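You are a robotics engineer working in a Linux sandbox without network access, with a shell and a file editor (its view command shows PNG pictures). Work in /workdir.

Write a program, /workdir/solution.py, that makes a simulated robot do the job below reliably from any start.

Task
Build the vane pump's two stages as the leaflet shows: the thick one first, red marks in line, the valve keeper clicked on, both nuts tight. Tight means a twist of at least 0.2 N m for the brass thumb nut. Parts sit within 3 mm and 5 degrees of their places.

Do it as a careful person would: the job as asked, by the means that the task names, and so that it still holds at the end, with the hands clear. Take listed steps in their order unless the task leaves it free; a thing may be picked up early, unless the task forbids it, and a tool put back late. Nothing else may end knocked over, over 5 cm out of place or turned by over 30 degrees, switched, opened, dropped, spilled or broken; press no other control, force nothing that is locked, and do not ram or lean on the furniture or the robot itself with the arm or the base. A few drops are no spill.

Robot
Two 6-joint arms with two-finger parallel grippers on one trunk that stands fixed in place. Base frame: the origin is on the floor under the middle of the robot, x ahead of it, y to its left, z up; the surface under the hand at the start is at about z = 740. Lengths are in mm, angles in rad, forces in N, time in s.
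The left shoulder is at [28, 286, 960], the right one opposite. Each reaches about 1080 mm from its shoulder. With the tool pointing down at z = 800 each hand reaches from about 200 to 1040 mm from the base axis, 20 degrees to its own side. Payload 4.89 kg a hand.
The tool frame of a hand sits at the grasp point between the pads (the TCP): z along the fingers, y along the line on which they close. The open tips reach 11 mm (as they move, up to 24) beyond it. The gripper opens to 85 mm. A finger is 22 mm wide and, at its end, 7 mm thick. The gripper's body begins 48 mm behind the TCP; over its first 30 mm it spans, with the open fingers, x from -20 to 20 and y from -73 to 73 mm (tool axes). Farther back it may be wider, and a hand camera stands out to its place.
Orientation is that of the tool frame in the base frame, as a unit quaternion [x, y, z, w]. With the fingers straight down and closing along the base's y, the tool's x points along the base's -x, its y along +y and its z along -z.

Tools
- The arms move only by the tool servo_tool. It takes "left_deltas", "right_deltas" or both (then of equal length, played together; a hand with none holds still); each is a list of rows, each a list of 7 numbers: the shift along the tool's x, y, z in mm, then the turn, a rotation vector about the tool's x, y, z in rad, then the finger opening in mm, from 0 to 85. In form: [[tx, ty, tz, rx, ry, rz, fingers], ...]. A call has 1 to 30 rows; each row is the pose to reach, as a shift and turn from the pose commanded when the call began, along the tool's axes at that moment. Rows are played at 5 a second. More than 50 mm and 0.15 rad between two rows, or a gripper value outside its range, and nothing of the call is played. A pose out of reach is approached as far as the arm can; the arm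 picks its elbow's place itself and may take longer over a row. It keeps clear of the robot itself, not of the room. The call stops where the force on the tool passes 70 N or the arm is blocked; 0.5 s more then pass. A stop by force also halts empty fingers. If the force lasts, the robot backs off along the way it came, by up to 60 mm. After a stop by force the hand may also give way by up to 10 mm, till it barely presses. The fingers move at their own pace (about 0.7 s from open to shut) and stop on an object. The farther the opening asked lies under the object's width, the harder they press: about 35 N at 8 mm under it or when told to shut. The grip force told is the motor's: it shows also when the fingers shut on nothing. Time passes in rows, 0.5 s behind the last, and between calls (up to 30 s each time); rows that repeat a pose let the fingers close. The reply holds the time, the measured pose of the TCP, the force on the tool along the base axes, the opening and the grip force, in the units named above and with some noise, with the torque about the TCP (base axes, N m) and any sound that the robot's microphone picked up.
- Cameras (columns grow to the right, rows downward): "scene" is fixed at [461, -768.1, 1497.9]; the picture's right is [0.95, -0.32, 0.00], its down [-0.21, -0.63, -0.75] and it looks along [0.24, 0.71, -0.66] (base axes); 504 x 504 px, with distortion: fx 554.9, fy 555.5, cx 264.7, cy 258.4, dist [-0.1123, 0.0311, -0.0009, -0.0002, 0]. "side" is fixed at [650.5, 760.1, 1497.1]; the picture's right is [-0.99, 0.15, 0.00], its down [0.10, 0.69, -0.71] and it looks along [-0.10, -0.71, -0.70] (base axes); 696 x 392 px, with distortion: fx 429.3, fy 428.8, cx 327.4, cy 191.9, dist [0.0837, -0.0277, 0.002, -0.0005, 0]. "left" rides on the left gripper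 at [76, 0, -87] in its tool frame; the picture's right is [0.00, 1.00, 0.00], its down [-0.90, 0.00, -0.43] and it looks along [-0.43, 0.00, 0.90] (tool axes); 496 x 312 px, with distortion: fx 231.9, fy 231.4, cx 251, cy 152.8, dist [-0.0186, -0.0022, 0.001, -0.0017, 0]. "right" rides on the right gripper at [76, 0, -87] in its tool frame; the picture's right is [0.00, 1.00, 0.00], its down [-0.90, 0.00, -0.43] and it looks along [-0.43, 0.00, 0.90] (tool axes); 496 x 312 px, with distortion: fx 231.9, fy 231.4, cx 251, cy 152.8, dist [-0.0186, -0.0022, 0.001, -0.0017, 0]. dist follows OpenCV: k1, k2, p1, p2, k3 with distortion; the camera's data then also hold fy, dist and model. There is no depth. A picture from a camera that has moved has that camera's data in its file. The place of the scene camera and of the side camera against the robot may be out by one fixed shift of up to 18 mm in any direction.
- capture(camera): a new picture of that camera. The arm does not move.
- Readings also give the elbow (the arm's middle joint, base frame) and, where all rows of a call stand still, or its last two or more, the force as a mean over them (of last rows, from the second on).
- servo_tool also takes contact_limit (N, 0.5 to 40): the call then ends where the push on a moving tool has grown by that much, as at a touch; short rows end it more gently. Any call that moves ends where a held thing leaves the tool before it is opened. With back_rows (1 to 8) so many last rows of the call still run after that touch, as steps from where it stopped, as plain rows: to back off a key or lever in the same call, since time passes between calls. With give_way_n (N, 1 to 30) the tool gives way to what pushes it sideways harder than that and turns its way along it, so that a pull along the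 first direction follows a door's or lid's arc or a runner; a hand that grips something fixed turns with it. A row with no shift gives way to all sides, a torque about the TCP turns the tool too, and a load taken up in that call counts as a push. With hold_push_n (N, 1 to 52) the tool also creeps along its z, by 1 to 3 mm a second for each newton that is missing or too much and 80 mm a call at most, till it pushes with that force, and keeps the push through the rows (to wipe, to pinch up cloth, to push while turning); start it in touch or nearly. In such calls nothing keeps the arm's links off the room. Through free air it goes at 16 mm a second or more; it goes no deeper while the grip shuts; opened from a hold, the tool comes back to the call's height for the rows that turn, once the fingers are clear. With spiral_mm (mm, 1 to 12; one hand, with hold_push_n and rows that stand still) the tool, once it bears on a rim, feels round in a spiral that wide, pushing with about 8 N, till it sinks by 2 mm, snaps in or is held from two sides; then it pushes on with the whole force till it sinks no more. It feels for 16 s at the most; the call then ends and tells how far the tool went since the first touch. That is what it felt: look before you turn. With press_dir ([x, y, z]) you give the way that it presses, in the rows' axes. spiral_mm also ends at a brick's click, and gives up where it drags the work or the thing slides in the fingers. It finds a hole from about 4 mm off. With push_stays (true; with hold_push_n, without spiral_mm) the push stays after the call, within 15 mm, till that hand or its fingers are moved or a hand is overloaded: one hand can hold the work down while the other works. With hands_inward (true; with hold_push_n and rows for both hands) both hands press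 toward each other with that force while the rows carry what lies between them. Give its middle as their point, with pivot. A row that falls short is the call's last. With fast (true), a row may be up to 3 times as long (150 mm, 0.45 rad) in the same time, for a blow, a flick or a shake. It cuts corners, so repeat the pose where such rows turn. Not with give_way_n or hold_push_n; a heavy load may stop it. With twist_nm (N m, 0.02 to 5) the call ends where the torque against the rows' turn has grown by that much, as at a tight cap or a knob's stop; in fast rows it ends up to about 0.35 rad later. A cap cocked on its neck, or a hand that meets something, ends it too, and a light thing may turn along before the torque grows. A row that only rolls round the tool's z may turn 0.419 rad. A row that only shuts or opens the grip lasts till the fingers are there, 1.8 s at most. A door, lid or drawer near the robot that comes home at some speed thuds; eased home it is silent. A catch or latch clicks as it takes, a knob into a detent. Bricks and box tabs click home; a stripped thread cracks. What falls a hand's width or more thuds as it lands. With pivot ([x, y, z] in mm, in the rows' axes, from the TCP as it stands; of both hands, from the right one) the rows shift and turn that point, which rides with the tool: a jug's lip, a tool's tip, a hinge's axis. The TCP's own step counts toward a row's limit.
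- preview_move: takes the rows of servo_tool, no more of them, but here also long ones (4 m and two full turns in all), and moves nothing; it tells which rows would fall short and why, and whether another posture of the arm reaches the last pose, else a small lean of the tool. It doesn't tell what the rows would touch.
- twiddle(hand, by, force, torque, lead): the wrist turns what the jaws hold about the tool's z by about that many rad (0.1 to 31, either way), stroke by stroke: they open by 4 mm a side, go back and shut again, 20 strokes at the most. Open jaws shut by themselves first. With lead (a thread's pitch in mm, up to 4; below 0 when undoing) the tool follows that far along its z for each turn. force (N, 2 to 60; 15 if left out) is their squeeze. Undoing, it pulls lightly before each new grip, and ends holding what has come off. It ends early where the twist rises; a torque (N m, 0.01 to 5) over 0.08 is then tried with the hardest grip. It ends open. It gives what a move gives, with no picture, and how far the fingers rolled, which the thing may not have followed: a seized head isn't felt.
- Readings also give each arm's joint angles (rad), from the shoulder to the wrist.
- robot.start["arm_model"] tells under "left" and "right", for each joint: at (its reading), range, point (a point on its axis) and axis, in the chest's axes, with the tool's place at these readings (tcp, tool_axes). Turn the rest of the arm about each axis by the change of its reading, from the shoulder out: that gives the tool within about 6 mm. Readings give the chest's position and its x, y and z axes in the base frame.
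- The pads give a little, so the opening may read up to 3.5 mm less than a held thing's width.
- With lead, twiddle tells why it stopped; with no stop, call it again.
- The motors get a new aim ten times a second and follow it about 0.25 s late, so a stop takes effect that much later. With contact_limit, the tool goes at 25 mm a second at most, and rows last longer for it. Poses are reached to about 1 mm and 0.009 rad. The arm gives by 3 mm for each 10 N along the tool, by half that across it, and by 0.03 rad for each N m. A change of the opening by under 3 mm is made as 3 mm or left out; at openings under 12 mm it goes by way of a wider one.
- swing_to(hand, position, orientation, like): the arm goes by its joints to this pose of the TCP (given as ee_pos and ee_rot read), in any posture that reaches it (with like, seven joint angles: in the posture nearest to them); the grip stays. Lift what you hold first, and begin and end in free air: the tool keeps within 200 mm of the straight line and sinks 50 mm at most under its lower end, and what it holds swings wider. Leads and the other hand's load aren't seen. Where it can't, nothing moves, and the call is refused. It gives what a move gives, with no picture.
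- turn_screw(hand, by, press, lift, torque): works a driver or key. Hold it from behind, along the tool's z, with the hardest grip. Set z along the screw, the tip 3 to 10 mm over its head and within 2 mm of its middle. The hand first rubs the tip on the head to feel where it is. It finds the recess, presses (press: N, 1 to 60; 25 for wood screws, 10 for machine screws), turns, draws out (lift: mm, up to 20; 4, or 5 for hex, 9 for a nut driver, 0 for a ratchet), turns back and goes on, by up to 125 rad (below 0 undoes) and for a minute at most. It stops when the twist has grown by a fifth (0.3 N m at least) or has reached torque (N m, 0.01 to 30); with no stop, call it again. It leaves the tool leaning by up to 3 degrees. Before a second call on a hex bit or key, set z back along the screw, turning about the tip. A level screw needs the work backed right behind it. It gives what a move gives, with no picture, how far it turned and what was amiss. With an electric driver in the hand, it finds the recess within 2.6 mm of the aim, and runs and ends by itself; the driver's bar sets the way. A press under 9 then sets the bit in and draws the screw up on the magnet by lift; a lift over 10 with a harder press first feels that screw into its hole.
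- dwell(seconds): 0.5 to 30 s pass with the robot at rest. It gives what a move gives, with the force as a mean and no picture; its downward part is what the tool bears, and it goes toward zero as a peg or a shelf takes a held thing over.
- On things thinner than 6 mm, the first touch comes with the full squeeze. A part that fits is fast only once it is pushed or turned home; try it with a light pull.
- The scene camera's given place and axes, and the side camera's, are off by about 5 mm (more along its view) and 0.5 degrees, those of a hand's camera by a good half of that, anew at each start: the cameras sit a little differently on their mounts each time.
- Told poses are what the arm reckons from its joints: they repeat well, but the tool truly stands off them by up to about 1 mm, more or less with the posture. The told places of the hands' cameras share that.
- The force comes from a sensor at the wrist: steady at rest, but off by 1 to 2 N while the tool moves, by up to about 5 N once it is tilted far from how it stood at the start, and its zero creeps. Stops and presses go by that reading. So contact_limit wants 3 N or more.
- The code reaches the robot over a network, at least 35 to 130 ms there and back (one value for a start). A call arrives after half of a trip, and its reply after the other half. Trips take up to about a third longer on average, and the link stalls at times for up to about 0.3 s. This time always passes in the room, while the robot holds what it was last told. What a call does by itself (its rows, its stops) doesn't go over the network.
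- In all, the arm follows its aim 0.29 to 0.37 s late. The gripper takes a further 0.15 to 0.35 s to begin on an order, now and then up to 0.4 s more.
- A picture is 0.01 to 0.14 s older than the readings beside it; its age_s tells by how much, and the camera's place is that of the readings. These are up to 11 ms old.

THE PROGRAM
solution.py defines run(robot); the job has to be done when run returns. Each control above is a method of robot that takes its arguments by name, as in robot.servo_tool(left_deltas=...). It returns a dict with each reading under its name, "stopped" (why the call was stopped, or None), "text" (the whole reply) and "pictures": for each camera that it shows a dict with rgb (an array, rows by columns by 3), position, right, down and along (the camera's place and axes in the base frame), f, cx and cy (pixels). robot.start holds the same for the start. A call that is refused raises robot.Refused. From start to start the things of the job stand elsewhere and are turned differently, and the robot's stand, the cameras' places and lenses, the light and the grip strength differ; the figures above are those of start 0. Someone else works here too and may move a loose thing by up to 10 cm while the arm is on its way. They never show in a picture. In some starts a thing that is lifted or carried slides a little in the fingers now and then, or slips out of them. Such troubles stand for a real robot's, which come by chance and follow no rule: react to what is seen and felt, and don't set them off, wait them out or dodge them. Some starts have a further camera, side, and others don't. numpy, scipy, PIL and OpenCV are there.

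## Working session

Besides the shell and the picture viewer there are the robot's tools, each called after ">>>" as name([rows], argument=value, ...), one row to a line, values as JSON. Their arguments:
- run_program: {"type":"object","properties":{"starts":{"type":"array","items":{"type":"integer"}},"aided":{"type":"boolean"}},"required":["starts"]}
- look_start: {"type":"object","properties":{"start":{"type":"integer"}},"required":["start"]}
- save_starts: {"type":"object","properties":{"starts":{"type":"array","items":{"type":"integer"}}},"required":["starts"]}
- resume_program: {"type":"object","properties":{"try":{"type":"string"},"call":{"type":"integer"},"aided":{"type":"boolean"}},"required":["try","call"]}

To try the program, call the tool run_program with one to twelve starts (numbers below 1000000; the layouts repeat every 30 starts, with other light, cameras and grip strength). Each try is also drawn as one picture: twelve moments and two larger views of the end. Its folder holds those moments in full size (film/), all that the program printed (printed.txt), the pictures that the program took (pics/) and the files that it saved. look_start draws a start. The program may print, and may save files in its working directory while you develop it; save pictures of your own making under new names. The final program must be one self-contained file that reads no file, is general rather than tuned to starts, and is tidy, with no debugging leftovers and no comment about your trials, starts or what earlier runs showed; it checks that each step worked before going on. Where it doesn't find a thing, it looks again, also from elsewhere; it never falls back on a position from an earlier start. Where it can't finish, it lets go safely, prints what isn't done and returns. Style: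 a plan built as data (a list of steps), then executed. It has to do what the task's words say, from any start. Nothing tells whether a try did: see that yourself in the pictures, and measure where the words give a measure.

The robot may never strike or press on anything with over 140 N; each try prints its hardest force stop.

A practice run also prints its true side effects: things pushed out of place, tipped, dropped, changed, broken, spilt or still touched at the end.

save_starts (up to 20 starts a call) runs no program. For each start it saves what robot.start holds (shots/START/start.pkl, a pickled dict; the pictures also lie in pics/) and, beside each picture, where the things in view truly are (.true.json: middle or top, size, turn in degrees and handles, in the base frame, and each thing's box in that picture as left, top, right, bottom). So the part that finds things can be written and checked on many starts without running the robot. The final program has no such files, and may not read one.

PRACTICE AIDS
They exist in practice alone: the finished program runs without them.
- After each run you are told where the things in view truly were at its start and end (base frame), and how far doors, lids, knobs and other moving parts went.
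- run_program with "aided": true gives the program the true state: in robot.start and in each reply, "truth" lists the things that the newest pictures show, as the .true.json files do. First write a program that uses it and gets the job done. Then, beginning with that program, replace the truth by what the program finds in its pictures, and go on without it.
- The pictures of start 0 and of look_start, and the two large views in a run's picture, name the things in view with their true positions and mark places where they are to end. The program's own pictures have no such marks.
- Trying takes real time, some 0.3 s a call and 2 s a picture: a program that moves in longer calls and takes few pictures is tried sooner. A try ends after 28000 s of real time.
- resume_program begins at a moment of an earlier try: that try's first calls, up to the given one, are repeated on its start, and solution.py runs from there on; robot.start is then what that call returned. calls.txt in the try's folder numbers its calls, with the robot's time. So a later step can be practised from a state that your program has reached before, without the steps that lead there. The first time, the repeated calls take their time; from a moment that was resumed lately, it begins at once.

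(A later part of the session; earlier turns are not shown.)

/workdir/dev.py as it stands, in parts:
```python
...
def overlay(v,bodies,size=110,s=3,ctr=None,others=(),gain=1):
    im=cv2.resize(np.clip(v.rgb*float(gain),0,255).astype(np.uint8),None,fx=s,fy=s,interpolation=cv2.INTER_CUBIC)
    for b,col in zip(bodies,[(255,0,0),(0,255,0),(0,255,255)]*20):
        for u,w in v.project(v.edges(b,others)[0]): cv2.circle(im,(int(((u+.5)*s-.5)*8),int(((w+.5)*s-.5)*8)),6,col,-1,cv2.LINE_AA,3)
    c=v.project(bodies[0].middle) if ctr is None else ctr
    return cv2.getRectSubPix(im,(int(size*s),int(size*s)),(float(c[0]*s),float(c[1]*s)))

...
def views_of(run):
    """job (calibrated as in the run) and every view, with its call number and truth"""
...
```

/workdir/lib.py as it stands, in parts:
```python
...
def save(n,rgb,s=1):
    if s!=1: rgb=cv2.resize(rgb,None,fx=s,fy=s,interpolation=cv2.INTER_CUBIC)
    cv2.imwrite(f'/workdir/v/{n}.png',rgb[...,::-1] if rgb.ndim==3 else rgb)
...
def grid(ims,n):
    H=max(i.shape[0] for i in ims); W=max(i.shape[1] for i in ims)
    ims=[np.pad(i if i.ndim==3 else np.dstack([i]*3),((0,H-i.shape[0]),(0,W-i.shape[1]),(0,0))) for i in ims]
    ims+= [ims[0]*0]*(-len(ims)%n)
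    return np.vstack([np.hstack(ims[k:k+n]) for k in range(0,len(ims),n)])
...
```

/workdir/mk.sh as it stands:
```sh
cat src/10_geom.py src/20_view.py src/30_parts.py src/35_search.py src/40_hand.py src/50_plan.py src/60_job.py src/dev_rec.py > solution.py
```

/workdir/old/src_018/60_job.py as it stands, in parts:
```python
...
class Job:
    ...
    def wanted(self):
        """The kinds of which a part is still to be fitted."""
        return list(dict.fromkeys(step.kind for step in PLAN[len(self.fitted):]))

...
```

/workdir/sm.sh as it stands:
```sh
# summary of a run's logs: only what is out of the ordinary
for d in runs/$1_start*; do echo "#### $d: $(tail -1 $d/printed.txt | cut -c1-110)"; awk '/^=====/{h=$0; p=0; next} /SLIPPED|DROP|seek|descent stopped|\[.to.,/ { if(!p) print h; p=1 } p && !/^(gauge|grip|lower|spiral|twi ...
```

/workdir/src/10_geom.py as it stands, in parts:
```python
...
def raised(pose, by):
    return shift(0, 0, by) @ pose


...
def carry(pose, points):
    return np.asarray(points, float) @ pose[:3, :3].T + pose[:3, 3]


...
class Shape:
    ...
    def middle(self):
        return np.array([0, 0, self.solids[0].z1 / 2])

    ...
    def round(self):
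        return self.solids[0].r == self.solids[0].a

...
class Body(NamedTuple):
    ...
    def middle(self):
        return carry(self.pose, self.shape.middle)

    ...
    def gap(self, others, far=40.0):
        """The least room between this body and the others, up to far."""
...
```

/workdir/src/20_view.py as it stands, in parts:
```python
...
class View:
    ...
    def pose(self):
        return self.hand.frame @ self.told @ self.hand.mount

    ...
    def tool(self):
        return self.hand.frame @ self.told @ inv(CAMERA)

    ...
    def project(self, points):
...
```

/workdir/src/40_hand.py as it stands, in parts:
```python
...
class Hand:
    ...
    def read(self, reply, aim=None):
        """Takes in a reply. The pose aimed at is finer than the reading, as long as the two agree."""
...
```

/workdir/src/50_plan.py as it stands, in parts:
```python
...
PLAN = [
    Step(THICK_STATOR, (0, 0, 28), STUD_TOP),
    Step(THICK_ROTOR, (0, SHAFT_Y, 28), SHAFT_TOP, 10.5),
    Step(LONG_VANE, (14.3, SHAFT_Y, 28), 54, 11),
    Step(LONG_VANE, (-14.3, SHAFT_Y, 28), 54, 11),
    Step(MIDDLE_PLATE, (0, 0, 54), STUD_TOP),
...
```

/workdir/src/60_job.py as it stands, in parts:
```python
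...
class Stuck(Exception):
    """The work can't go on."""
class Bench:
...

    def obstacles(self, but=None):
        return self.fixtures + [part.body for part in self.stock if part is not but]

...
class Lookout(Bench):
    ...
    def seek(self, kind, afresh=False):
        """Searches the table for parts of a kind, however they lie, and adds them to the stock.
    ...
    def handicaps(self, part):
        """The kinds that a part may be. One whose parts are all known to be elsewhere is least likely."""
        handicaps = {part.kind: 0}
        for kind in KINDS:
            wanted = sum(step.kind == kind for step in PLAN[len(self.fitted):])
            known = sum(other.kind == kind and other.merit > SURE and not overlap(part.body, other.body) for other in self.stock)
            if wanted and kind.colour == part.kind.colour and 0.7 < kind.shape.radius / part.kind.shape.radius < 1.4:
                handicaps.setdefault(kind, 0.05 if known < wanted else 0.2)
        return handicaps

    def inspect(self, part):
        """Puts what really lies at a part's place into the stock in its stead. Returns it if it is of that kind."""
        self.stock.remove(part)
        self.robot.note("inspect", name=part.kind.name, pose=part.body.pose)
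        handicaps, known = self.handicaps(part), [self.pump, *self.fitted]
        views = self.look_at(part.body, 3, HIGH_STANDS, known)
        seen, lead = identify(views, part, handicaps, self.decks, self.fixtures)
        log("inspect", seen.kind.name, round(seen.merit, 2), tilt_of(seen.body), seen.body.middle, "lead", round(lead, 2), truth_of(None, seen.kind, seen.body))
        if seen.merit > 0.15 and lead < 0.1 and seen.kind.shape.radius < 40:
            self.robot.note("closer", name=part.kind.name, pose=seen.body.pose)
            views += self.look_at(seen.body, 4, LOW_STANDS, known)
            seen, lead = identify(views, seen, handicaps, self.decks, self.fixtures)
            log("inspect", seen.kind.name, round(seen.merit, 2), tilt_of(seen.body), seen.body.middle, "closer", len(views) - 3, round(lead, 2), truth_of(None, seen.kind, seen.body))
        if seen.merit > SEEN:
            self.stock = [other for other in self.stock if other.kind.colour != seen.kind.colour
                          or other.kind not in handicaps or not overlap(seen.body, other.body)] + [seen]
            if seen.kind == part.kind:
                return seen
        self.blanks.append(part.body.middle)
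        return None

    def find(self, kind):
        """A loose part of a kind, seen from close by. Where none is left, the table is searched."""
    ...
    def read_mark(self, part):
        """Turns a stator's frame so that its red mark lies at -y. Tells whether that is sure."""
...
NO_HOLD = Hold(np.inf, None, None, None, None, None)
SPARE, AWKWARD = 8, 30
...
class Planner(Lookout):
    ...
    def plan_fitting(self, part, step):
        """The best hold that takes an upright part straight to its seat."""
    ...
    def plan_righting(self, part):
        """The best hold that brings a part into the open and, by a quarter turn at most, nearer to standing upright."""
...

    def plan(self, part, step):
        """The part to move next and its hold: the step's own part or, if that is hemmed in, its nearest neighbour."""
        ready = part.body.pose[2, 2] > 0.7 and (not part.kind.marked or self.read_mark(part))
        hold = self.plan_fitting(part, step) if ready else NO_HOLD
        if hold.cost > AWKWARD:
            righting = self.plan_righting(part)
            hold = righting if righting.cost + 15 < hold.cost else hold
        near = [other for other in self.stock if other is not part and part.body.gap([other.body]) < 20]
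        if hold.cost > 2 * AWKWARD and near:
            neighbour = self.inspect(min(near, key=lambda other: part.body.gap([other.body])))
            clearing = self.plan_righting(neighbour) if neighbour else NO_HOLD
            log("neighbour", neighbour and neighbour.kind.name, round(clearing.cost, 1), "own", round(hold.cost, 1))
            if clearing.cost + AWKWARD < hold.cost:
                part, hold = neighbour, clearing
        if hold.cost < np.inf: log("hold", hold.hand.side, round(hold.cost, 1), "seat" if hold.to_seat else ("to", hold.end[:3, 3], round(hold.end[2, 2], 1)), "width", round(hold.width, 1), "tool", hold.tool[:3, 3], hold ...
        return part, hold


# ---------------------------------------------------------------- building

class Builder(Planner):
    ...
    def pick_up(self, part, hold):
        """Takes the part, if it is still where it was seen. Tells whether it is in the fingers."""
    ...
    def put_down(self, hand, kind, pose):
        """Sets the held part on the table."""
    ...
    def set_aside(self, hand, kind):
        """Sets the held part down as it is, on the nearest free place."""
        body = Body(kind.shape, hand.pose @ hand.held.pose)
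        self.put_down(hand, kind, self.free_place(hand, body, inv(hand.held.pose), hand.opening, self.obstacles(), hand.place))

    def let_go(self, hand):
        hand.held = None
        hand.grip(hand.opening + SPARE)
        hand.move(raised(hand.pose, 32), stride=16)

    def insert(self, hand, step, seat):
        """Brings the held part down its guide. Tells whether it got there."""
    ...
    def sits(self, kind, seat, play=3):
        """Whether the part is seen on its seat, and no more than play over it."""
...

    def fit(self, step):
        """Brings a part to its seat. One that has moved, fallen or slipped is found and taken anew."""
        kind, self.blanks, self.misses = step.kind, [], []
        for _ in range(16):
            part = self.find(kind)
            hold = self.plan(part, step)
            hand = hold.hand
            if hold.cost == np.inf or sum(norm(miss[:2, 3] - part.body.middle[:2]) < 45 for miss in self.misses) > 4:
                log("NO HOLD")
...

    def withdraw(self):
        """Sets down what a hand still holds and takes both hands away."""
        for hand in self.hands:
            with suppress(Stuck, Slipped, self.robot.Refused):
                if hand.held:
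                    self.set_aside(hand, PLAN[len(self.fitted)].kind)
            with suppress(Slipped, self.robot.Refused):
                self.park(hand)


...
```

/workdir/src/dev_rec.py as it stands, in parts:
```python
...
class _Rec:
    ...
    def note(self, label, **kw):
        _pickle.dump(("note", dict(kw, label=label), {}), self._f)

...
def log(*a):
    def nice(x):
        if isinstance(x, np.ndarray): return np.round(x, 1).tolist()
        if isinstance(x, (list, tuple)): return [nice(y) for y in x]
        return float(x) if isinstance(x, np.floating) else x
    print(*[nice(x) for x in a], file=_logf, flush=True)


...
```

```bash
cd /workdir; python - <<'E'
p='src/60_job.py'; s=open(p).read()
old=s[s.index("    def plan(self, part, step):"):s.index("# ---------------------------------------------------------------- building")]
new='''    def plan(self, part, step):
        ready = part.body.pose[2, 2] > 0.7 and (not part.kind.marked or self.read_mark(part))
        hold = self.plan_fitting(part, step) if ready else NO_HOLD
        if hold.cost > AWKWARD:
            righting = self.plan_righting(part)
            hold = righting if righting.cost + 15 < hold.cost else hold
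        if hold.cost < np.inf: log("hold", hold.hand.side, round(hold.cost, 1), "seat" if hold.to_seat else ("to", hold.end[:3, 3], round(hold.end[2, 2], 1)), "width", round(hold.width, 1), "tool", hold.tool[:3, 3], hold.tool[:3, 2].round(2).tolist())
        return hold

    def in_the_way(self, part, hold):
        """A loose neighbour that hems a part in and is itself much easier to take, or None."""
        near = (other for other in self.stock if other is not part and hold.cost > 2 * AWKWARD and part.body.gap([other.body]) < 20)
        return next((other for other in near if self.plan_righting(other).cost + AWKWARD < hold.cost), None)


'''
s=s.replace(old,new)
old=s[s.index("    def fit(self, step):"):s.index("    def withdraw(self):")]
new='''    def attempt(self, part, hold, step):
        """Moves a part as planned. Tells whether it is then on its seat; if it is lost, it is looked for."""
        hand, kind = hold.hand, part.kind
        try:
            if not self.pick_up(part, hold):
                return False
            if not hold.to_seat:
                self.put_down(hand, kind, hold.end)
                return False
            if not self.insert(hand, step, hold.end):
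                self.set_aside(hand, kind)
                return False
        except Slipped:
            self.blanks = []
            log("SLIPPED", hand.place)
        over_seat = hold.to_seat and norm((hand.place - hold.end[:3, 3])[:2]) < 45
        self.let_go(hand)
        if over_seat and self.sits(kind, raised(hold.end, step.short if step.finish else 0), 5):
            return True
        if not self.inspect(part):
            self.seek(kind)
        return False

    def fit(self, step):
        """Brings a part to its seat. One that has moved, fallen or slipped is found and taken anew."""
        self.blanks, self.misses = [], []
        for _ in range(20):
            part = self.find(step.kind)
            hold = self.plan(part, step)
            if neighbour := self.in_the_way(part, hold):
                log("IN THE WAY", neighbour.kind.name)
                part = self.inspect(neighbour)
                if part is None:
                    continue
                hold = self.plan_righting(part)
            if hold.cost == np.inf or sum(norm(miss[:2, 3] - part.body.middle[:2]) < 45 for miss in self.misses) > 4:
                log("NO HOLD")
                self.misses = []
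                self.stock.remove(part)
                self.blanks.append(part.body.middle)
            elif self.attempt(part, hold, step):
                break
        else:
            raise Stuck(f"the {step.kind.name} did not go in")
        if step.finish:
            getattr(self, step.finish)(hold, step)
        self.fitted.append(Body(step.kind.shape, hold.end))
        self.stock = [part for part in self.stock if self.wanted(part.kind)]

'''
s=s.replace(old,new)
s=s.replace('''        self.stock.remove(part)
        self.robot.note("inspect"''','''        self.stock = [other for other in self.stock if other is not part]
        self.robot.note("inspect"''')
s=s.replace('''            wanted = sum(step.kind == kind for step in PLAN[len(self.fitted):])
            known''','''            wanted = self.wanted(kind)
            known''')
s=s.replace('''    def obstacles(self, but=None):''','''    def wanted(self, kind):
        """How many parts of a kind are still to be fitted."""
        return sum(step.kind == kind for step in PLAN[len(self.fitted):])

    def obstacles(self, but=None):''')
open(p,'w').write(s)
p='sm.sh'; s=open(p).read(); s=s.replace("/SLIPPED|DROP|seek|","/SLIPPED|DROP|seek|NO HOLD|IN THE WAY|"); open(p,'w').write(s)
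E
sh mk.sh; python -c "import solution"
```

```text
(no output)
```

>>> run_program(starts=[30,31,32,33,34,35,36,37,38,39], aided=false)

```text
start 30: the program ran to its end; ended at 1461 s after 596 calls; force stops 0; side effects: none; picture: runs/024_start30/film.png
truly, at the start (base frame, mm): thick stator middle [794.0, 78.0, 753.0], turned 89.0 degrees; thick rotor middle [742.0, 375.0, 753.0], turned -115.0 degrees; long vane middle [483.0, -172.0, 761.0], turned -73.0 degrees; long vane middle [495.0, -210.0, 761.0], turned -73.0 degrees; thin stator middle [489.0, 98.0, 749.0], turned 104.0 degrees; thin rotor middle [610.0, 194.0, 749.0], turned -106.0 degrees; short vane middle [609.0, -362.0, 749.0], turned -20.0 degrees; short vane middle [676.0, -195.0, 749.0], turned 0.0 degrees; black middle plate middle [712.0, 251.0, 745.0], turned 8.0 degrees; silver end plate middle [527.0, 326.0, 755.0], turned 4.0 degrees; exhaust valve middle [487.0, 0.0, 745.0], turned 132.0 degrees; inlet strainer middle [808.0, -395.0, 755.0], turned 89.0 degrees; blue oil baffle middle [753.0, -270.0, 756.0], turned -108.0 degrees; spacer sleeve middle [578.0, 56.0, 753.0], turned -20.0 degrees; spacer sleeve middle [666.0, -376.0, 753.0], turned 99.0 degrees; valve keeper middle [610.0, -220.0, 746.0], turned 62.0 degrees
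truly, at the end (base frame, mm): thick stator middle [670.0, 20.0, 781.0], turned -89.0 degrees; thick rotor middle [674.0, 20.0, 781.0], turned 90.0 degrees; long vane middle [674.0, 5.0, 781.0], turned 90.0 degrees; long vane middle [674.0, 34.0, 781.0], turned 90.0 degrees; thin stator middle [670.0, 21.0, 813.0], turned -90.0 degrees; thin rotor middle [674.0, 20.0, 813.0], turned 90.0 degrees; short vane middle [674.0, 36.0, 813.0], turned 87.0 degrees; short vane middle [674.0, 6.0, 813.0], turned 90.0 degrees; black middle plate middle [670.0, 20.0, 799.0], turned -90.0 degrees; silver end plate middle [670.0, 21.0, 837.0], turned -90.0 degrees; exhaust valve middle [654.0, 21.0, 839.0], turned 100.0 degrees; inlet strainer middle [670.0, -62.0, 765.0], turned 178.0 degrees; blue oil baffle middle [670.0, 19.0, 862.0], turned 90.0 degrees; spacer sleeve middle [669.0, -15.0, 847.0], turned -21.0 degrees; spacer sleeve middle [669.0, 56.0, 847.0], turned 156.0 degrees; valve keeper middle [654.0, 21.0, 851.0], turned 95.0 degrees
The pump is built.

start 31: the program ran to its end; ended at 1336 s after 579 calls; force stops 0; side effects: none; picture: runs/024_start31/film.png
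truly, at the start (base frame, mm): thick stator middle [521.0, 80.0, 753.0], turned -138.0 degrees; thick rotor middle [670.0, 363.0, 753.0], turned -107.0 degrees; long vane middle [586.0, -237.0, 761.0], turned -98.0 degrees; long vane middle [580.0, -277.0, 761.0], turned -98.0 degrees; thin stator middle [791.0, 375.0, 749.0], turned -9.0 degrees; thin rotor middle [807.0, 120.0, 749.0], turned -11.0 degrees; short vane middle [586.0, -429.0, 749.0], turned -133.0 degrees; short vane middle [640.0, -98.0, 759.0], turned 170.0 degrees; black middle plate middle [565.0, 301.0, 745.0], turned -105.0 degrees; silver end plate middle [743.0, 207.0, 755.0], turned -163.0 degrees; exhaust valve middle [813.0, -156.0, 745.0], turned 43.0 degrees; inlet strainer middle [656.0, -243.0, 755.0], turned -133.0 degrees; blue oil baffle middle [745.0, -244.0, 756.0], turned -84.0 degrees; spacer sleeve middle [754.0, -111.0, 753.0], turned -63.0 degrees; spacer sleeve middle [489.0, -16.0, 753.0], turned 29.0 degrees; valve keeper middle [671.0, -165.0, 746.0], turned 98.0 degrees
truly, at the end (base frame, mm): thick stator middle [670.0, 20.0, 781.0], turned -90.0 degrees; thick rotor middle [674.0, 20.0, 781.0], turned 90.0 degrees; long vane middle [674.0, 5.0, 781.0], turned 86.0 degrees; thin stator middle [670.0, 20.0, 813.0], turned -90.0 degrees; thin rotor middle [673.0, 20.0, 813.0], turned -90.0 degrees; short vane middle [673.0, 5.0, 813.0], turned -90.0 degrees; black middle plate middle [670.0, 20.0, 799.0], turned -90.0 degrees; silver end plate middle [670.0, 21.0, 837.0], turned -90.0 degrees; exhaust valve middle [654.0, 20.0, 839.0], turned 131.0 degrees; inlet strainer middle [670.0, -63.0, 765.0], turned -43.0 degrees; blue oil baffle middle [670.0, 20.0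, 862.0], turned 91.0 degrees; spacer sleeve middle [670.0, 56.0, 847.0], turned -66.0 degrees; spacer sleeve middle [670.0, -16.0, 847.0], turned 27.0 degrees; valve keeper middle [654.0, 21.0, 851.0], turned 128.0 degrees; brass thumb nut middle [670.0, 56.0, 872.0], turned 86.0 degrees; brass thumb nut middle [670.0, -16.0, 872.0], turned 169.0 degrees
The pump is built.

start 32: the program ran to its end; ended at 1689 s after 761 calls; force stops 0; side effects: none; picture: runs/024_start32/film.png
truly, at the start (base frame, mm): thick stator middle [723.0, 300.0, 753.0], turned -45.0 degrees; thick rotor middle [619.0, 172.0, 753.0], turned -92.0 degrees; long vane middle [592.0, 8.0, 761.0], turned -108.0 degrees; long vane middle [579.0, -30.0, 761.0], turned -108.0 degrees; thin stator middle [556.0, 448.0, 749.0], turned -164.0 degrees; thin rotor middle [909.0, 398.0, 749.0], turned 112.0 degrees; short vane middle [547.0, 109.0, 749.0], turned 21.0 degrees; short vane middle [831.0, -79.0, 749.0], turned -31.0 degrees; black middle plate middle [563.0, 311.0, 745.0], turned -57.0 degrees; silver end plate middle [682.0, 474.0, 755.0], turned -162.0 degrees; exhaust valve middle [615.0, 116.0, 745.0], turned -155.0 degrees; inlet strainer middle [829.0, 8.0, 755.0], turned -97.0 degrees; blue oil baffle middle [787.0, -175.0, 756.0], turned -74.0 degrees; spacer sleeve middle [541.0, 203.0, 753.0], turned 118.0 degrees; spacer sleeve middle [754.0, -70.0, 753.0], turned -104.0 degrees; valve keeper middle [719.0, -274.0, 746.0], turned -105.0 degrees
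truly, at the end (base frame, mm): thick stator middle [720.0, 120.0, 781.0], turned -90.0 degrees; thick rotor middle [724.0, 120.0, 781.0], turned -90.0 degrees; long vane middle [724.0, 134.0, 781.0], turned -88.0 degrees; long vane middle [724.0, 106.0, 781.0], turned -89.0 degrees; thin stator middle [720.0, 120.0, 813.0], turned -90.0 degrees; thin rotor middle [723.0, 120.0, 813.0], turned 90.0 degrees; short vane middle [724.0, 106.0, 813.0], turned -90.0 degrees; short vane middle [723.0, 134.0, 813.0], turned 90.0 degrees; black middle plate middle [721.0, 121.0, 799.0], turned -90.0 degrees; silver end plate middle [719.0, 120.0, 837.0], turned -90.0 degrees; exhaust valve middle [703.0, 120.0, 839.0], turned 144.0 degrees; inlet strainer middle [720.0, 38.0, 765.0], turned -38.0 degrees; blue oil baffle middle [720.0, 119.0, 862.0], turned 90.0 degrees; spacer sleeve middle [719.0, 156.0, 847.0], turned 88.0 degrees; spacer sleeve middle [720.0, 84.0, 847.0], turned -68.0 degrees; valve keeper middle [703.0, 120.0, 851.0], turned -75.0 degrees
The pump is built.

start 33: the program ran to its end; ended at 1318 s after 581 calls; force stops 0; side effects: none; picture: runs/024_start33/film.png
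truly, at the start (base frame, mm): thick stator middle [558.0, 277.0, 753.0], turned -138.0 degrees; thick rotor middle [462.0, 152.0, 753.0], turned 92.0 degrees; long vane middle [530.0, -133.0, 761.0], turned -90.0 degrees; long vane middle [530.0, -173.0, 761.0], turned -90.0 degrees; thin stator middle [590.0, 412.0, 749.0], turned -156.0 degrees; thin rotor middle [509.0, 1.0, 749.0], turned 61.0 degrees; short vane middle [488.0, -64.0, 749.0], turned 4.0 degrees; short vane middle [618.0, -371.0, 749.0], turned -169.0 degrees; black middle plate middle [434.0, 311.0, 745.0], turned 153.0 degrees; silver end plate middle [756.0, 341.0, 755.0], turned 159.0 degrees; exhaust valve middle [655.0, -269.0, 745.0], turned 172.0 degrees; inlet strainer middle [588.0, -98.0, 755.0], turned 42.0 degrees; blue oil baffle middle [658.0, -153.0, 756.0], turned -81.0 degrees; spacer sleeve middle [403.0, 23.0, 753.0], turned -25.0 degrees; spacer sleeve middle [717.0, -53.0, 753.0], turned -87.0 degrees; valve keeper middle [570.0, -358.0, 746.0], turned 42.0 degrees
truly, at the end (base frame, mm): thick stator middle [620.0, 70.0, 781.0], turned -90.0 degrees; thick rotor middle [623.0, 70.0, 781.0], turned -90.0 degrees; long vane middle [623.0, 85.0, 781.0], turned 91.0 degrees; long vane middle [623.0, 55.0, 781.0], turned 88.0 degrees; thin stator middle [620.0, 70.0, 813.0], turned -90.0 degrees; thin rotor middle [623.0, 70.0, 813.0], turned 90.0 degrees; short vane middle [623.0, 55.0, 813.0], turned 86.0 degrees; short vane middle [623.0, 84.0, 813.0], turned -88.0 degrees; black middle plate middle [621.0, 70.0, 799.0], turned -90.0 degrees; silver end plate middle [619.0, 70.0, 837.0], turned -90.0 degrees; exhaust valve middle [603.0, 70.0, 839.0], turned -98.0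 degrees; inlet strainer middle [620.0, -12.0, 765.0], turned 132.0 degrees; blue oil baffle middle [620.0, 70.0, 862.0], turned 90.0 degrees; spacer sleeve middle [620.0, 35.0, 847.0], turned 8.0 degrees; spacer sleeve middle [619.0, 106.0, 847.0], turned -87.0 degrees; valve keeper middle [603.0, 70.0, 851.0], turned 103.0 degrees
The pump is built.

start 34: the program ran to its end; ended at 1422 s after 639 calls; force stops 0; side effects: none; picture: runs/024_start34/film.png
truly, at the start (base frame, mm): thick stator middle [459.0, 198.0, 753.0], turned -168.0 degrees; thick rotor middle [751.0, 367.0, 753.0], turned 79.0 degrees; long vane middle [589.0, -149.0, 761.0], turned -114.0 degrees; long vane middle [573.0, -186.0, 761.0], turned -114.0 degrees; thin stator middle [550.0, 430.0, 749.0], turned 33.0 degrees; thin rotor middle [429.0, 325.0, 749.0], turned 172.0 degrees; short vane middle [495.0, 34.0, 749.0], turned -110.0 degrees; short vane middle [647.0, -64.0, 749.0], turned -71.0 degrees; black middle plate middle [602.0, 300.0, 745.0], turned -91.0 degrees; silver end plate middle [801.0, 465.0, 755.0], turned -117.0 degrees; exhaust valve middle [693.0, -57.0, 745.0], turned 72.0 degrees; inlet strainer middle [541.0, -12.0, 755.0], turned 57.0 degrees; blue oil baffle middle [696.0, -140.0, 756.0], turned -83.0 degrees; spacer sleeve middle [416.0, -22.0, 753.0], turned -98.0 degrees; spacer sleeve middle [714.0, 33.0, 753.0], turned 2.0 degrees; valve keeper middle [806.0, -270.0, 746.0], turned -27.0 degrees
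truly, at the end (base frame, mm): thick stator middle [621.0, 120.0, 781.0], turned -90.0 degrees; thick rotor middle [623.0, 120.0, 781.0], turned -90.0 degrees; long vane middle [624.0, 134.0, 781.0], turned -90.0 degrees; long vane middle [623.0, 105.0, 781.0], turned -91.0 degrees; thin stator middle [620.0, 120.0, 813.0], turned -91.0 degrees; thin rotor middle [624.0, 120.0, 813.0], turned 90.0 degrees; short vane middle [624.0, 134.0, 813.0], turned 91.0 degrees; black middle plate middle [620.0, 119.0, 799.0], turned -90.0 degrees; silver end plate middle [620.0, 119.0, 837.0], turned -90.0 degrees; exhaust valve middle [604.0, 120.0, 839.0], turned -168.0 degrees; inlet strainer middle [619.0, 38.0, 765.0], turned 134.0 degrees; blue oil baffle middle [620.0, 119.0, 862.0], turned 90.0 degrees; spacer sleeve middle [619.0, 84.0, 847.0], turned -68.0 degrees; spacer sleeve middle [619.0, 156.0, 847.0], turned 2.0 degrees; valve keeper middle [604.0, 119.0, 851.0], turned 3.0 degrees; brass thumb nut middle [620.0, 156.0, 872.0], turned -163.0 degrees
The pump is built.

start 35: the program ran to its end; ended at 1350 s after 582 calls; force stops 0; side effects: none; picture: runs/024_start35/film.png
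truly, at the start (base frame, mm): thick stator middle [675.0, 96.0, 753.0], turned -25.0 degrees; thick rotor middle [632.0, 361.0, 753.0], turned 23.0 degrees; long vane middle [420.0, -153.0, 761.0], turned -99.0 degrees; long vane middle [414.0, -193.0, 761.0], turned -99.0 degrees; thin stator middle [529.0, 202.0, 749.0], turned -36.0 degrees; thin rotor middle [436.0, 395.0, 749.0], turned -89.0 degrees; short vane middle [713.0, -249.0, 749.0], turned 28.0 degrees; short vane middle [405.0, -82.0, 749.0], turned -37.0 degrees; black middle plate middle [401.0, 145.0, 745.0], turned 84.0 degrees; silver end plate middle [437.0, 314.0, 755.0], turned 180.0 degrees; exhaust valve middle [664.0, -143.0, 745.0], turned -22.0 degrees; inlet strainer middle [462.0, -418.0, 755.0], turned -2.0 degrees; blue oil baffle middle [639.0, -254.0, 756.0], turned -62.0 degrees; spacer sleeve middle [463.0, -72.0, 753.0], turned -118.0 degrees; spacer sleeve middle [717.0, 5.0, 753.0], turned 149.0 degrees; valve keeper middle [709.0, -55.0, 746.0], turned -142.0 degrees
truly, at the end (base frame, mm): thick stator middle [570.0, 20.0, 781.0], turned -90.0 degrees; thick rotor middle [573.0, 20.0, 781.0], turned -90.0 degrees; long vane middle [573.0, 5.0, 781.0], turned 90.0 degrees; long vane middle [573.0, 35.0, 781.0], turned 91.0 degrees; thin stator middle [570.0, 19.0, 813.0], turned -90.0 degrees; thin rotor middle [574.0, 20.0, 813.0], turned 90.0 degrees; short vane middle [574.0, 34.0, 813.0], turned 90.0 degrees; short vane middle [574.0, 5.0, 813.0], turned 90.0 degrees; black middle plate middle [570.0, 19.0, 799.0], turned -90.0 degrees; silver end plate middle [569.0, 20.0, 837.0], turned -90.0 degrees; exhaust valve middle [554.0, 20.0, 839.0], turned 38.0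 degrees; inlet strainer middle [570.0, -62.0, 765.0], turned 119.0 degrees; blue oil baffle middle [570.0, 19.0, 862.0], turned 90.0 degrees; spacer sleeve middle [570.0, -15.0, 847.0], turned -88.0 degrees; spacer sleeve middle [569.0, 56.0, 847.0], turned 149.0 degrees; valve keeper middle [553.0, 20.0, 851.0], turned -143.0 degrees
The pump is built.

start 36: the program ran to its end; ended at 1385 s after 588 calls; force stops 0; side effects: none; picture: runs/024_start36/film.png
truly, at the start (base frame, mm): thick stator middle [693.0, 217.0, 753.0], turned -34.0 degrees; thick rotor middle [773.0, 34.0, 753.0], turned 130.0 degrees; long vane middle [493.0, -151.0, 761.0], turned -104.0 degrees; long vane middle [483.0, -190.0, 761.0], turned -104.0 degrees; thin stator middle [591.0, 263.0, 749.0], turned -89.0 degrees; thin rotor middle [756.0, 393.0, 749.0], turned -163.0 degrees; short vane middle [538.0, 1.0, 749.0], turned 87.0 degrees; short vane middle [574.0, -29.0, 759.0], turned -97.0 degrees; black middle plate middle [477.0, 147.0, 745.0], turned -34.0 degrees; silver end plate middle [568.0, 400.0, 755.0], turned 20.0 degrees; exhaust valve middle [403.0, -143.0, 745.0], turned 136.0 degrees; inlet strainer middle [442.0, -65.0, 755.0], turned -12.0 degrees; blue oil baffle middle [699.0, -200.0, 756.0], turned -102.0 degrees; spacer sleeve middle [664.0, -324.0, 753.0], turned 169.0 degrees; spacer sleeve middle [534.0, 63.0, 753.0], turned -81.0 degrees; valve keeper middle [562.0, -336.0, 746.0], turned -163.0 degrees
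truly, at the end (base frame, mm): thick stator middle [620.0, 70.0, 781.0], turned -90.0 degrees; thick rotor middle [623.0, 70.0, 781.0], turned 90.0 degrees; long vane middle [624.0, 84.0, 781.0], turned 89.0 degrees; long vane middle [623.0, 56.0, 781.0], turned 90.0 degrees; thin stator middle [621.0, 70.0, 813.0], turned -90.0 degrees; thin rotor middle [623.0, 70.0, 813.0], turned 92.0 degrees; black middle plate middle [620.0, 69.0, 799.0], turned -90.0 degrees; silver end plate middle [620.0, 69.0, 837.0], turned -90.0 degrees; exhaust valve middle [604.0, 70.0, 839.0], turned -99.0 degrees; inlet strainer middle [620.0, -12.0, 765.0], turned 78.0 degrees; blue oil baffle middle [620.0, 69.0, 862.0], turned 90.0 degrees; spacer sleeve middle [620.0, 106.0, 847.0], turned -159.0 degrees; spacer sleeve middle [619.0, 34.0, 847.0], turned -81.0 degrees; valve keeper middle [604.0, 69.0, 851.0], turned -107.0 degrees; brass thumb nut middle [620.0, 106.0, 872.0], turned 179.0 degrees; brass thumb nut middle [620.0, 34.0, 872.0], turned 172.0 degrees
The pump is built.

start 37: the program ran to its end; ended at 1425 s after 591 calls; force stops 0; side effects: none; picture: runs/024_start37/film.png
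truly, at the start (base frame, mm): thick stator middle [735.0, 333.0, 753.0], turned 172.0 degrees; thick rotor middle [801.0, 140.0, 753.0], turned -170.0 degrees; long vane middle [514.0, -149.0, 761.0], turned -90.0 degrees; long vane middle [514.0, -189.0, 761.0], turned -90.0 degrees; thin stator middle [526.0, 56.0, 749.0], turned 152.0 degrees; thin rotor middle [694.0, 224.0, 749.0], turned -140.0 degrees; short vane middle [582.0, -40.0, 749.0], turned 128.0 degrees; short vane middle [477.0, -23.0, 749.0], turned 49.0 degrees; black middle plate middle [523.0, 197.0, 745.0], turned 98.0 degrees; silver end plate middle [514.0, 352.0, 755.0], turned 19.0 degrees; exhaust valve middle [605.0, 196.0, 745.0], turned 149.0 degrees; inlet strainer middle [570.0, -310.0, 755.0], turned -56.0 degrees; blue oil baffle middle [668.0, -264.0, 756.0], turned -57.0 degrees; spacer sleeve middle [445.0, -2.0, 753.0], turned 84.0 degrees; spacer sleeve middle [799.0, -27.0, 753.0], turned -119.0 degrees; valve keeper middle [509.0, -327.0, 746.0], turned -93.0 degrees
truly, at the end (base frame, mm): thick stator middle [670.0, 19.0, 781.0], turned -90.0 degrees; thick rotor middle [674.0, 20.0, 781.0], turned 90.0 degrees; long vane middle [674.0, 5.0, 781.0], turned 90.0 degrees; long vane middle [674.0, 34.0, 781.0], turned 90.0 degrees; thin stator middle [670.0, 20.0, 813.0], turned -90.0 degrees; thin rotor middle [673.0, 20.0, 813.0], turned 90.0 degrees; black middle plate middle [670.0, 19.0, 799.0], turned -90.0 degrees; silver end plate middle [671.0, 20.0, 837.0], turned -90.0 degrees; exhaust valve middle [654.0, 20.0, 839.0], turned 56.0 degrees; inlet strainer middle [670.0, -63.0, 765.0], turned 61.0 degrees; blue oil baffle middle [670.0, 20.0, 862.0],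 turned 90.0 degrees; spacer sleeve middle [669.0, -16.0, 847.0], turned 84.0 degrees; spacer sleeve middle [670.0, 56.0, 847.0], turned -113.0 degrees; valve keeper middle [655.0, 20.0, 851.0], turned -3.0 degrees; brass thumb nut middle [670.0, 56.0, 872.0], turned 56.0 degrees; brass thumb nut middle [670.0, -16.0, 872.0], turned 66.0 degrees
The pump is built.

start 38: the program ran to its end; ended at 1655 s after 750 calls; force stops 0; side effects: none; picture: runs/024_start38/film.png
truly, at the start (base frame, mm): thick stator middle [537.0, 132.0, 753.0], turned 93.0 degrees; thick rotor middle [778.0, 17.0, 753.0], turned 63.0 degrees; long vane middle [532.0, -182.0, 761.0], turned -85.0 degrees; long vane middle [535.0, -222.0, 761.0], turned -85.0 degrees; thin stator middle [765.0, 204.0, 749.0], turned 114.0 degrees; thin rotor middle [487.0, 244.0, 749.0], turned -47.0 degrees; short vane middle [591.0, -186.0, 749.0], turned 55.0 degrees; short vane middle [600.0, -148.0, 749.0], turned -42.0 degrees; black middle plate middle [498.0, 6.0, 745.0], turned -89.0 degrees; silver end plate middle [604.0, 326.0, 755.0], turned -44.0 degrees; exhaust valve middle [651.0, -418.0, 745.0], turned -3.0 degrees; inlet strainer middle [622.0, -322.0, 755.0], turned 34.0 degrees; blue oil baffle middle [769.0, -279.0, 756.0], turned -103.0 degrees; spacer sleeve middle [575.0, -28.0, 753.0], turned -82.0 degrees; spacer sleeve middle [659.0, -198.0, 753.0], turned 50.0 degrees; valve keeper middle [444.0, 88.0, 746.0], turned -77.0 degrees
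truly, at the end (base frame, mm): thick stator middle [670.0, 20.0, 781.0], turned -90.0 degrees; thick rotor middle [674.0, 20.0, 781.0], turned -90.0 degrees; long vane middle [674.0, 34.0, 781.0], turned 89.0 degrees; long vane middle [674.0, 6.0, 781.0], turned 90.0 degrees; thin stator middle [670.0, 20.0, 813.0], turned -90.0 degrees; thin rotor middle [673.0, 20.0, 813.0], turned -89.0 degrees; short vane middle [673.0, 6.0, 813.0], turned 90.0 degrees; short vane middle [673.0, 34.0, 813.0], turned 90.0 degrees; black middle plate middle [670.0, 20.0, 799.0], turned -90.0 degrees; silver end plate middle [670.0, 21.0, 837.0], turned -90.0 degrees; exhaust valve middle [654.0, 20.0, 839.0], turned 124.0 degrees; inlet strainer middle [670.0, -61.0, 765.0], turned 129.0 degrees; blue oil baffle middle [670.0, 20.0, 862.0], turned 90.0 degrees; spacer sleeve middle [670.0, 56.0, 847.0], turned -81.0 degrees; spacer sleeve middle [670.0, -15.0, 847.0], turned 69.0 degrees; valve keeper middle [654.0, 21.0, 851.0], turned -110.0 degrees
The pump is built.

start 39: the program ran to its end; ended at 1500 s after 610 calls; force stops 0; side effects: none; picture: runs/024_start39/film.png
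truly, at the start (base frame, mm): thick stator middle [628.0, 280.0, 753.0], turned -172.0 degrees; thick rotor middle [537.0, 254.0, 753.0], turned -158.0 degrees; long vane middle [552.0, -123.0, 761.0], turned -89.0 degrees; long vane middle [552.0, -163.0, 761.0], turned -89.0 degrees; thin stator middle [548.0, 95.0, 749.0], turned 89.0 degrees; thin rotor middle [475.0, 159.0, 749.0], turned 32.0 degrees; short vane middle [524.0, -16.0, 749.0], turned 22.0 degrees; short vane middle [533.0, -54.0, 749.0], turned 34.0 degrees; black middle plate middle [757.0, 265.0, 745.0], turned 57.0 degrees; silver end plate middle [495.0, 344.0, 755.0], turned 75.0 degrees; exhaust valve middle [692.0, -378.0, 745.0], turned -119.0 degrees; inlet strainer middle [479.0, -176.0, 755.0], turned -153.0 degrees; blue oil baffle middle [743.0, -185.0, 756.0], turned -101.0 degrees; spacer sleeve middle [473.0, 84.0, 753.0], turned 11.0 degrees; spacer sleeve middle [645.0, -416.0, 753.0], turned -1.0 degrees; valve keeper middle [791.0, -52.0, 746.0], turned 108.0 degrees
truly, at the end (base frame, mm): thick stator middle [671.0, 20.0, 781.0], turned -90.0 degrees; thick rotor middle [673.0, 20.0, 781.0], turned 92.0 degrees; long vane middle [673.0, 6.0, 781.0], turned 89.0 degrees; long vane middle [672.0, 34.0, 781.0], turned 94.0 degrees; thin stator middle [671.0, 20.0, 813.0], turned -90.0 degrees; thin rotor middle [673.0, 20.0, 813.0], turned -89.0 degrees; short vane middle [672.0, 34.0, 813.0], turned 90.0 degrees; short vane middle [674.0, 5.0, 813.0], turned 90.0 degrees; black middle plate middle [670.0, 21.0, 799.0], turned -90.0 degrees; silver end plate middle [670.0, 21.0, 837.0], turned -90.0 degrees; exhaust valve middle [654.0, 21.0, 839.0], turned -28.0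 degrees; inlet strainer middle [670.0, -62.0, 765.0], turned -47.0 degrees; blue oil baffle middle [670.0, 19.0, 862.0], turned 90.0 degrees; spacer sleeve middle [670.0, 56.0, 847.0], turned -22.0 degrees; spacer sleeve middle [670.0, -16.0, 847.0], turned 65.0 degrees; valve keeper middle [654.0, 21.0, 851.0], turned 71.0 degrees
The pump is built.
```

```bash
cd /workdir; sh sm.sh 024 170 14; cat > t42.py <<'E'
# the last picture of each stage's second vane check, for several starts
import sys, numpy as np, solution as S, cv2
from dev import *
ims=[]
for st in sys.argv[2:]:
    job,V=views_of(f'{sys.argv[1]}_start{st}'); note=None; last={}
    for v in V:
        if v.note:
            note=v.note
            if note['label']=='placed' and 'vane' in note['name']: last[note['name']]=(v,note)
    for name,(v,note) in last.items():
        c=S.carry(job.pump.pose,(0,0,note['pose'][2,3]-740+20))
        im=overlay(v,[],100,2,ctr=v.project(c),gain=np.clip(120/np.median(v.rgb),1,2.5)); cv2.putText(im,f"{st} {name}",(2,12),0,.45,(255,255,0),1); ims.append(im)
save('film',grid(ims,4))
E
python t42.py 024 31 34 36 37
```

```text
#### runs/024_start30: The pump is built.
#### runs/024_start31: The pump is built.
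#### runs/024_start32: The pump is built.
===== thick rotor call 94
seek False [[[551.0, 151.2, 752.7], 0.63, 0], [[769.3, 113.0, 767.8], 0.33, 90]] ['TRUE', []]
inspect thick rotor 0.7 0 [551.0, 151.7, 753.7] lead 0.48 
hold right 3.7 seat width 35.5 tool [-0.0, 0.0, 40.5] [0.0, 0.0, -1.0]
hover 0.68 [0.2, -0.1, 0.0]
placed 2 [-0.3, -0.0, 0.8] 0.75 
===== thumb nut call 589
SLIPPED [884.5, -193.7, 796.6]
inspect thumb nut 0.14 64 [897.2, -164.4, 756.5] lead 0.39 
seek False [[[902.8, -154.5, 748.1], 0.43, 180]] ['TRUE', []]
inspect thumb nut 0.56 180 [903.4, -153.8, 748.5] lead 0.21 
hold right 29.6 ['to', [820.0, -68.2, 752.8], -0.0] width 25.5 tool [0.0, -10.7, -11.3] [0.0, 0.5, 0.87]
hover 0.57 [0.4, 0.4, 0.0]
down [-0.5, -0.6, -0.8] [-1.3, -1.4, 0.1] stopped in row 7 (right hand): the force on the tool changed by as much as was asked; the commanded pose now lies on the row's l
#### runs/024_start33: The pump is built.
#### runs/024_start34: The pump is built.
===== thin rotor call 227
seek False [[[489.7, 396.7, 749.2], 0.63, 0]] ['TRUE', []]
inspect thin rotor 0.76 0 [489.7, 396.6, 748.8] lead 0.67 
hold left 3.2 seat width 35.5 tool [-0.0, 0.0, 32.5] [0.0, 0.0, -1.0]
hover 0.72 [0.3, -0.5, 0.0]
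placed 2 [0.2, -0.3, 0.5] 0.76 
#### runs/024_start35: The pump is built.
#### runs/024_start36: The pump is built.
#### runs/024_start37: The pump is built.
#### runs/024_start38: The pump is built.
===== thick stator call 54
SLIPPED [551.1, 118.4, 842.9]
inspect thick stator 0.77 0 [549.1, 122.5, 753.1] lead 0.68 
inspect thick stator 0.76 0 [549.0, 122.6, 753.3] lead 0.68 
hold left 2.7 seat width 58 tool [-0.0, 0.0, 34.7] [0.0, 0.0, -1.0]
hover 0.73 [0.1, 0.3, 0.0]
placed 2 [0.8, 0.4, -0.0] 0.74 
===== long vane call 178
SLIPPED [548.5, -160.0, 828.6]
inspect long vane 0.13 28 [557.9, -160.9, 761.7] lead 0.32 
seek False [[[567.8, -152.4, 742.5], 0.46, 90]] ['TRUE', []]
inspect long vane 0.49 90 [567.8, -152.0, 742.7] lead 0.67 
hold right 3.0 ['to', [529.6, -100.4, 765.0], -1.0] width 12.0 tool [0.0, 25.0, 1.9] [0.0, -0.87, 0.5]
hover 0.64 [0.5, 0.1, 0.0]
#### runs/024_start39: The pump is built.
```

View /workdir/v/film.png

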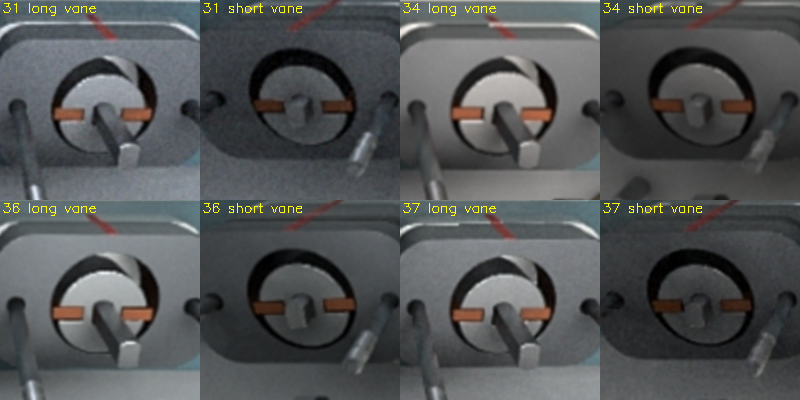

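View /workdir/runs/024_start37/film.png

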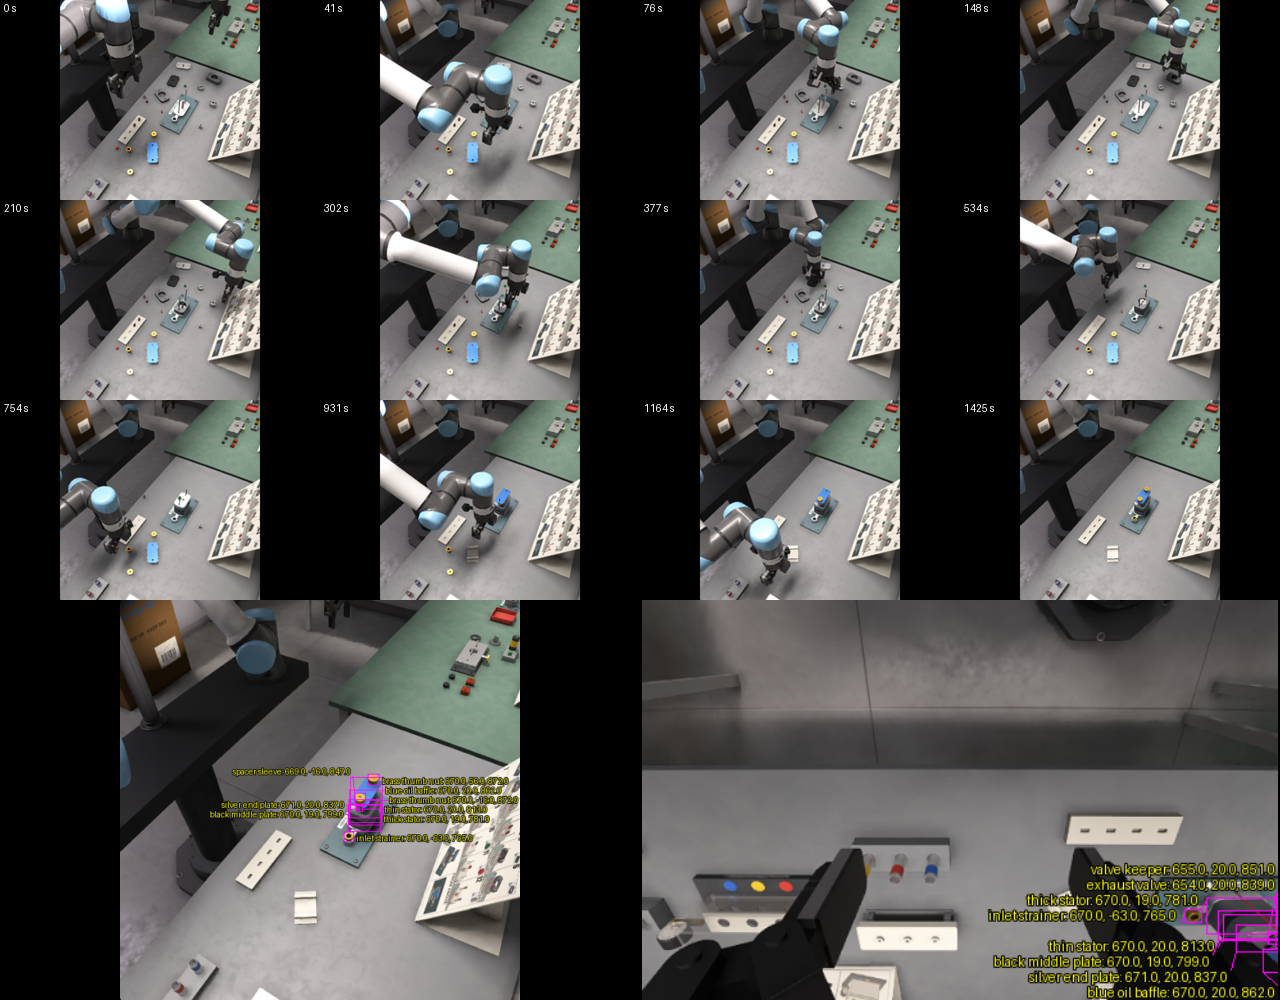

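```bash
cd /workdir; cp -r src old/src_024; ls -lt v | head -60 | awk '{print $9}' | tr '\n' ' '; ls v | grep -i -E "leaf|sheet|page"; ls runs | head -12 | tr '\n' ' '
```

```text
 film.png t21.png t20.png a.png o1.txt o2.txt right.png left.png b.png c.png leaf1.png leaf2.png leaf0.png sheet1.png sheet0.png side.png scene.png leaf0.png
leaf1.png
leaf2.png
sheet0.png
sheet1.png
002_start1 004_start0 005_start0 006_start0 007_start0 008_start0 009_start0 010_start0 011_start0 012_start0 013_start0 014_start0 
```

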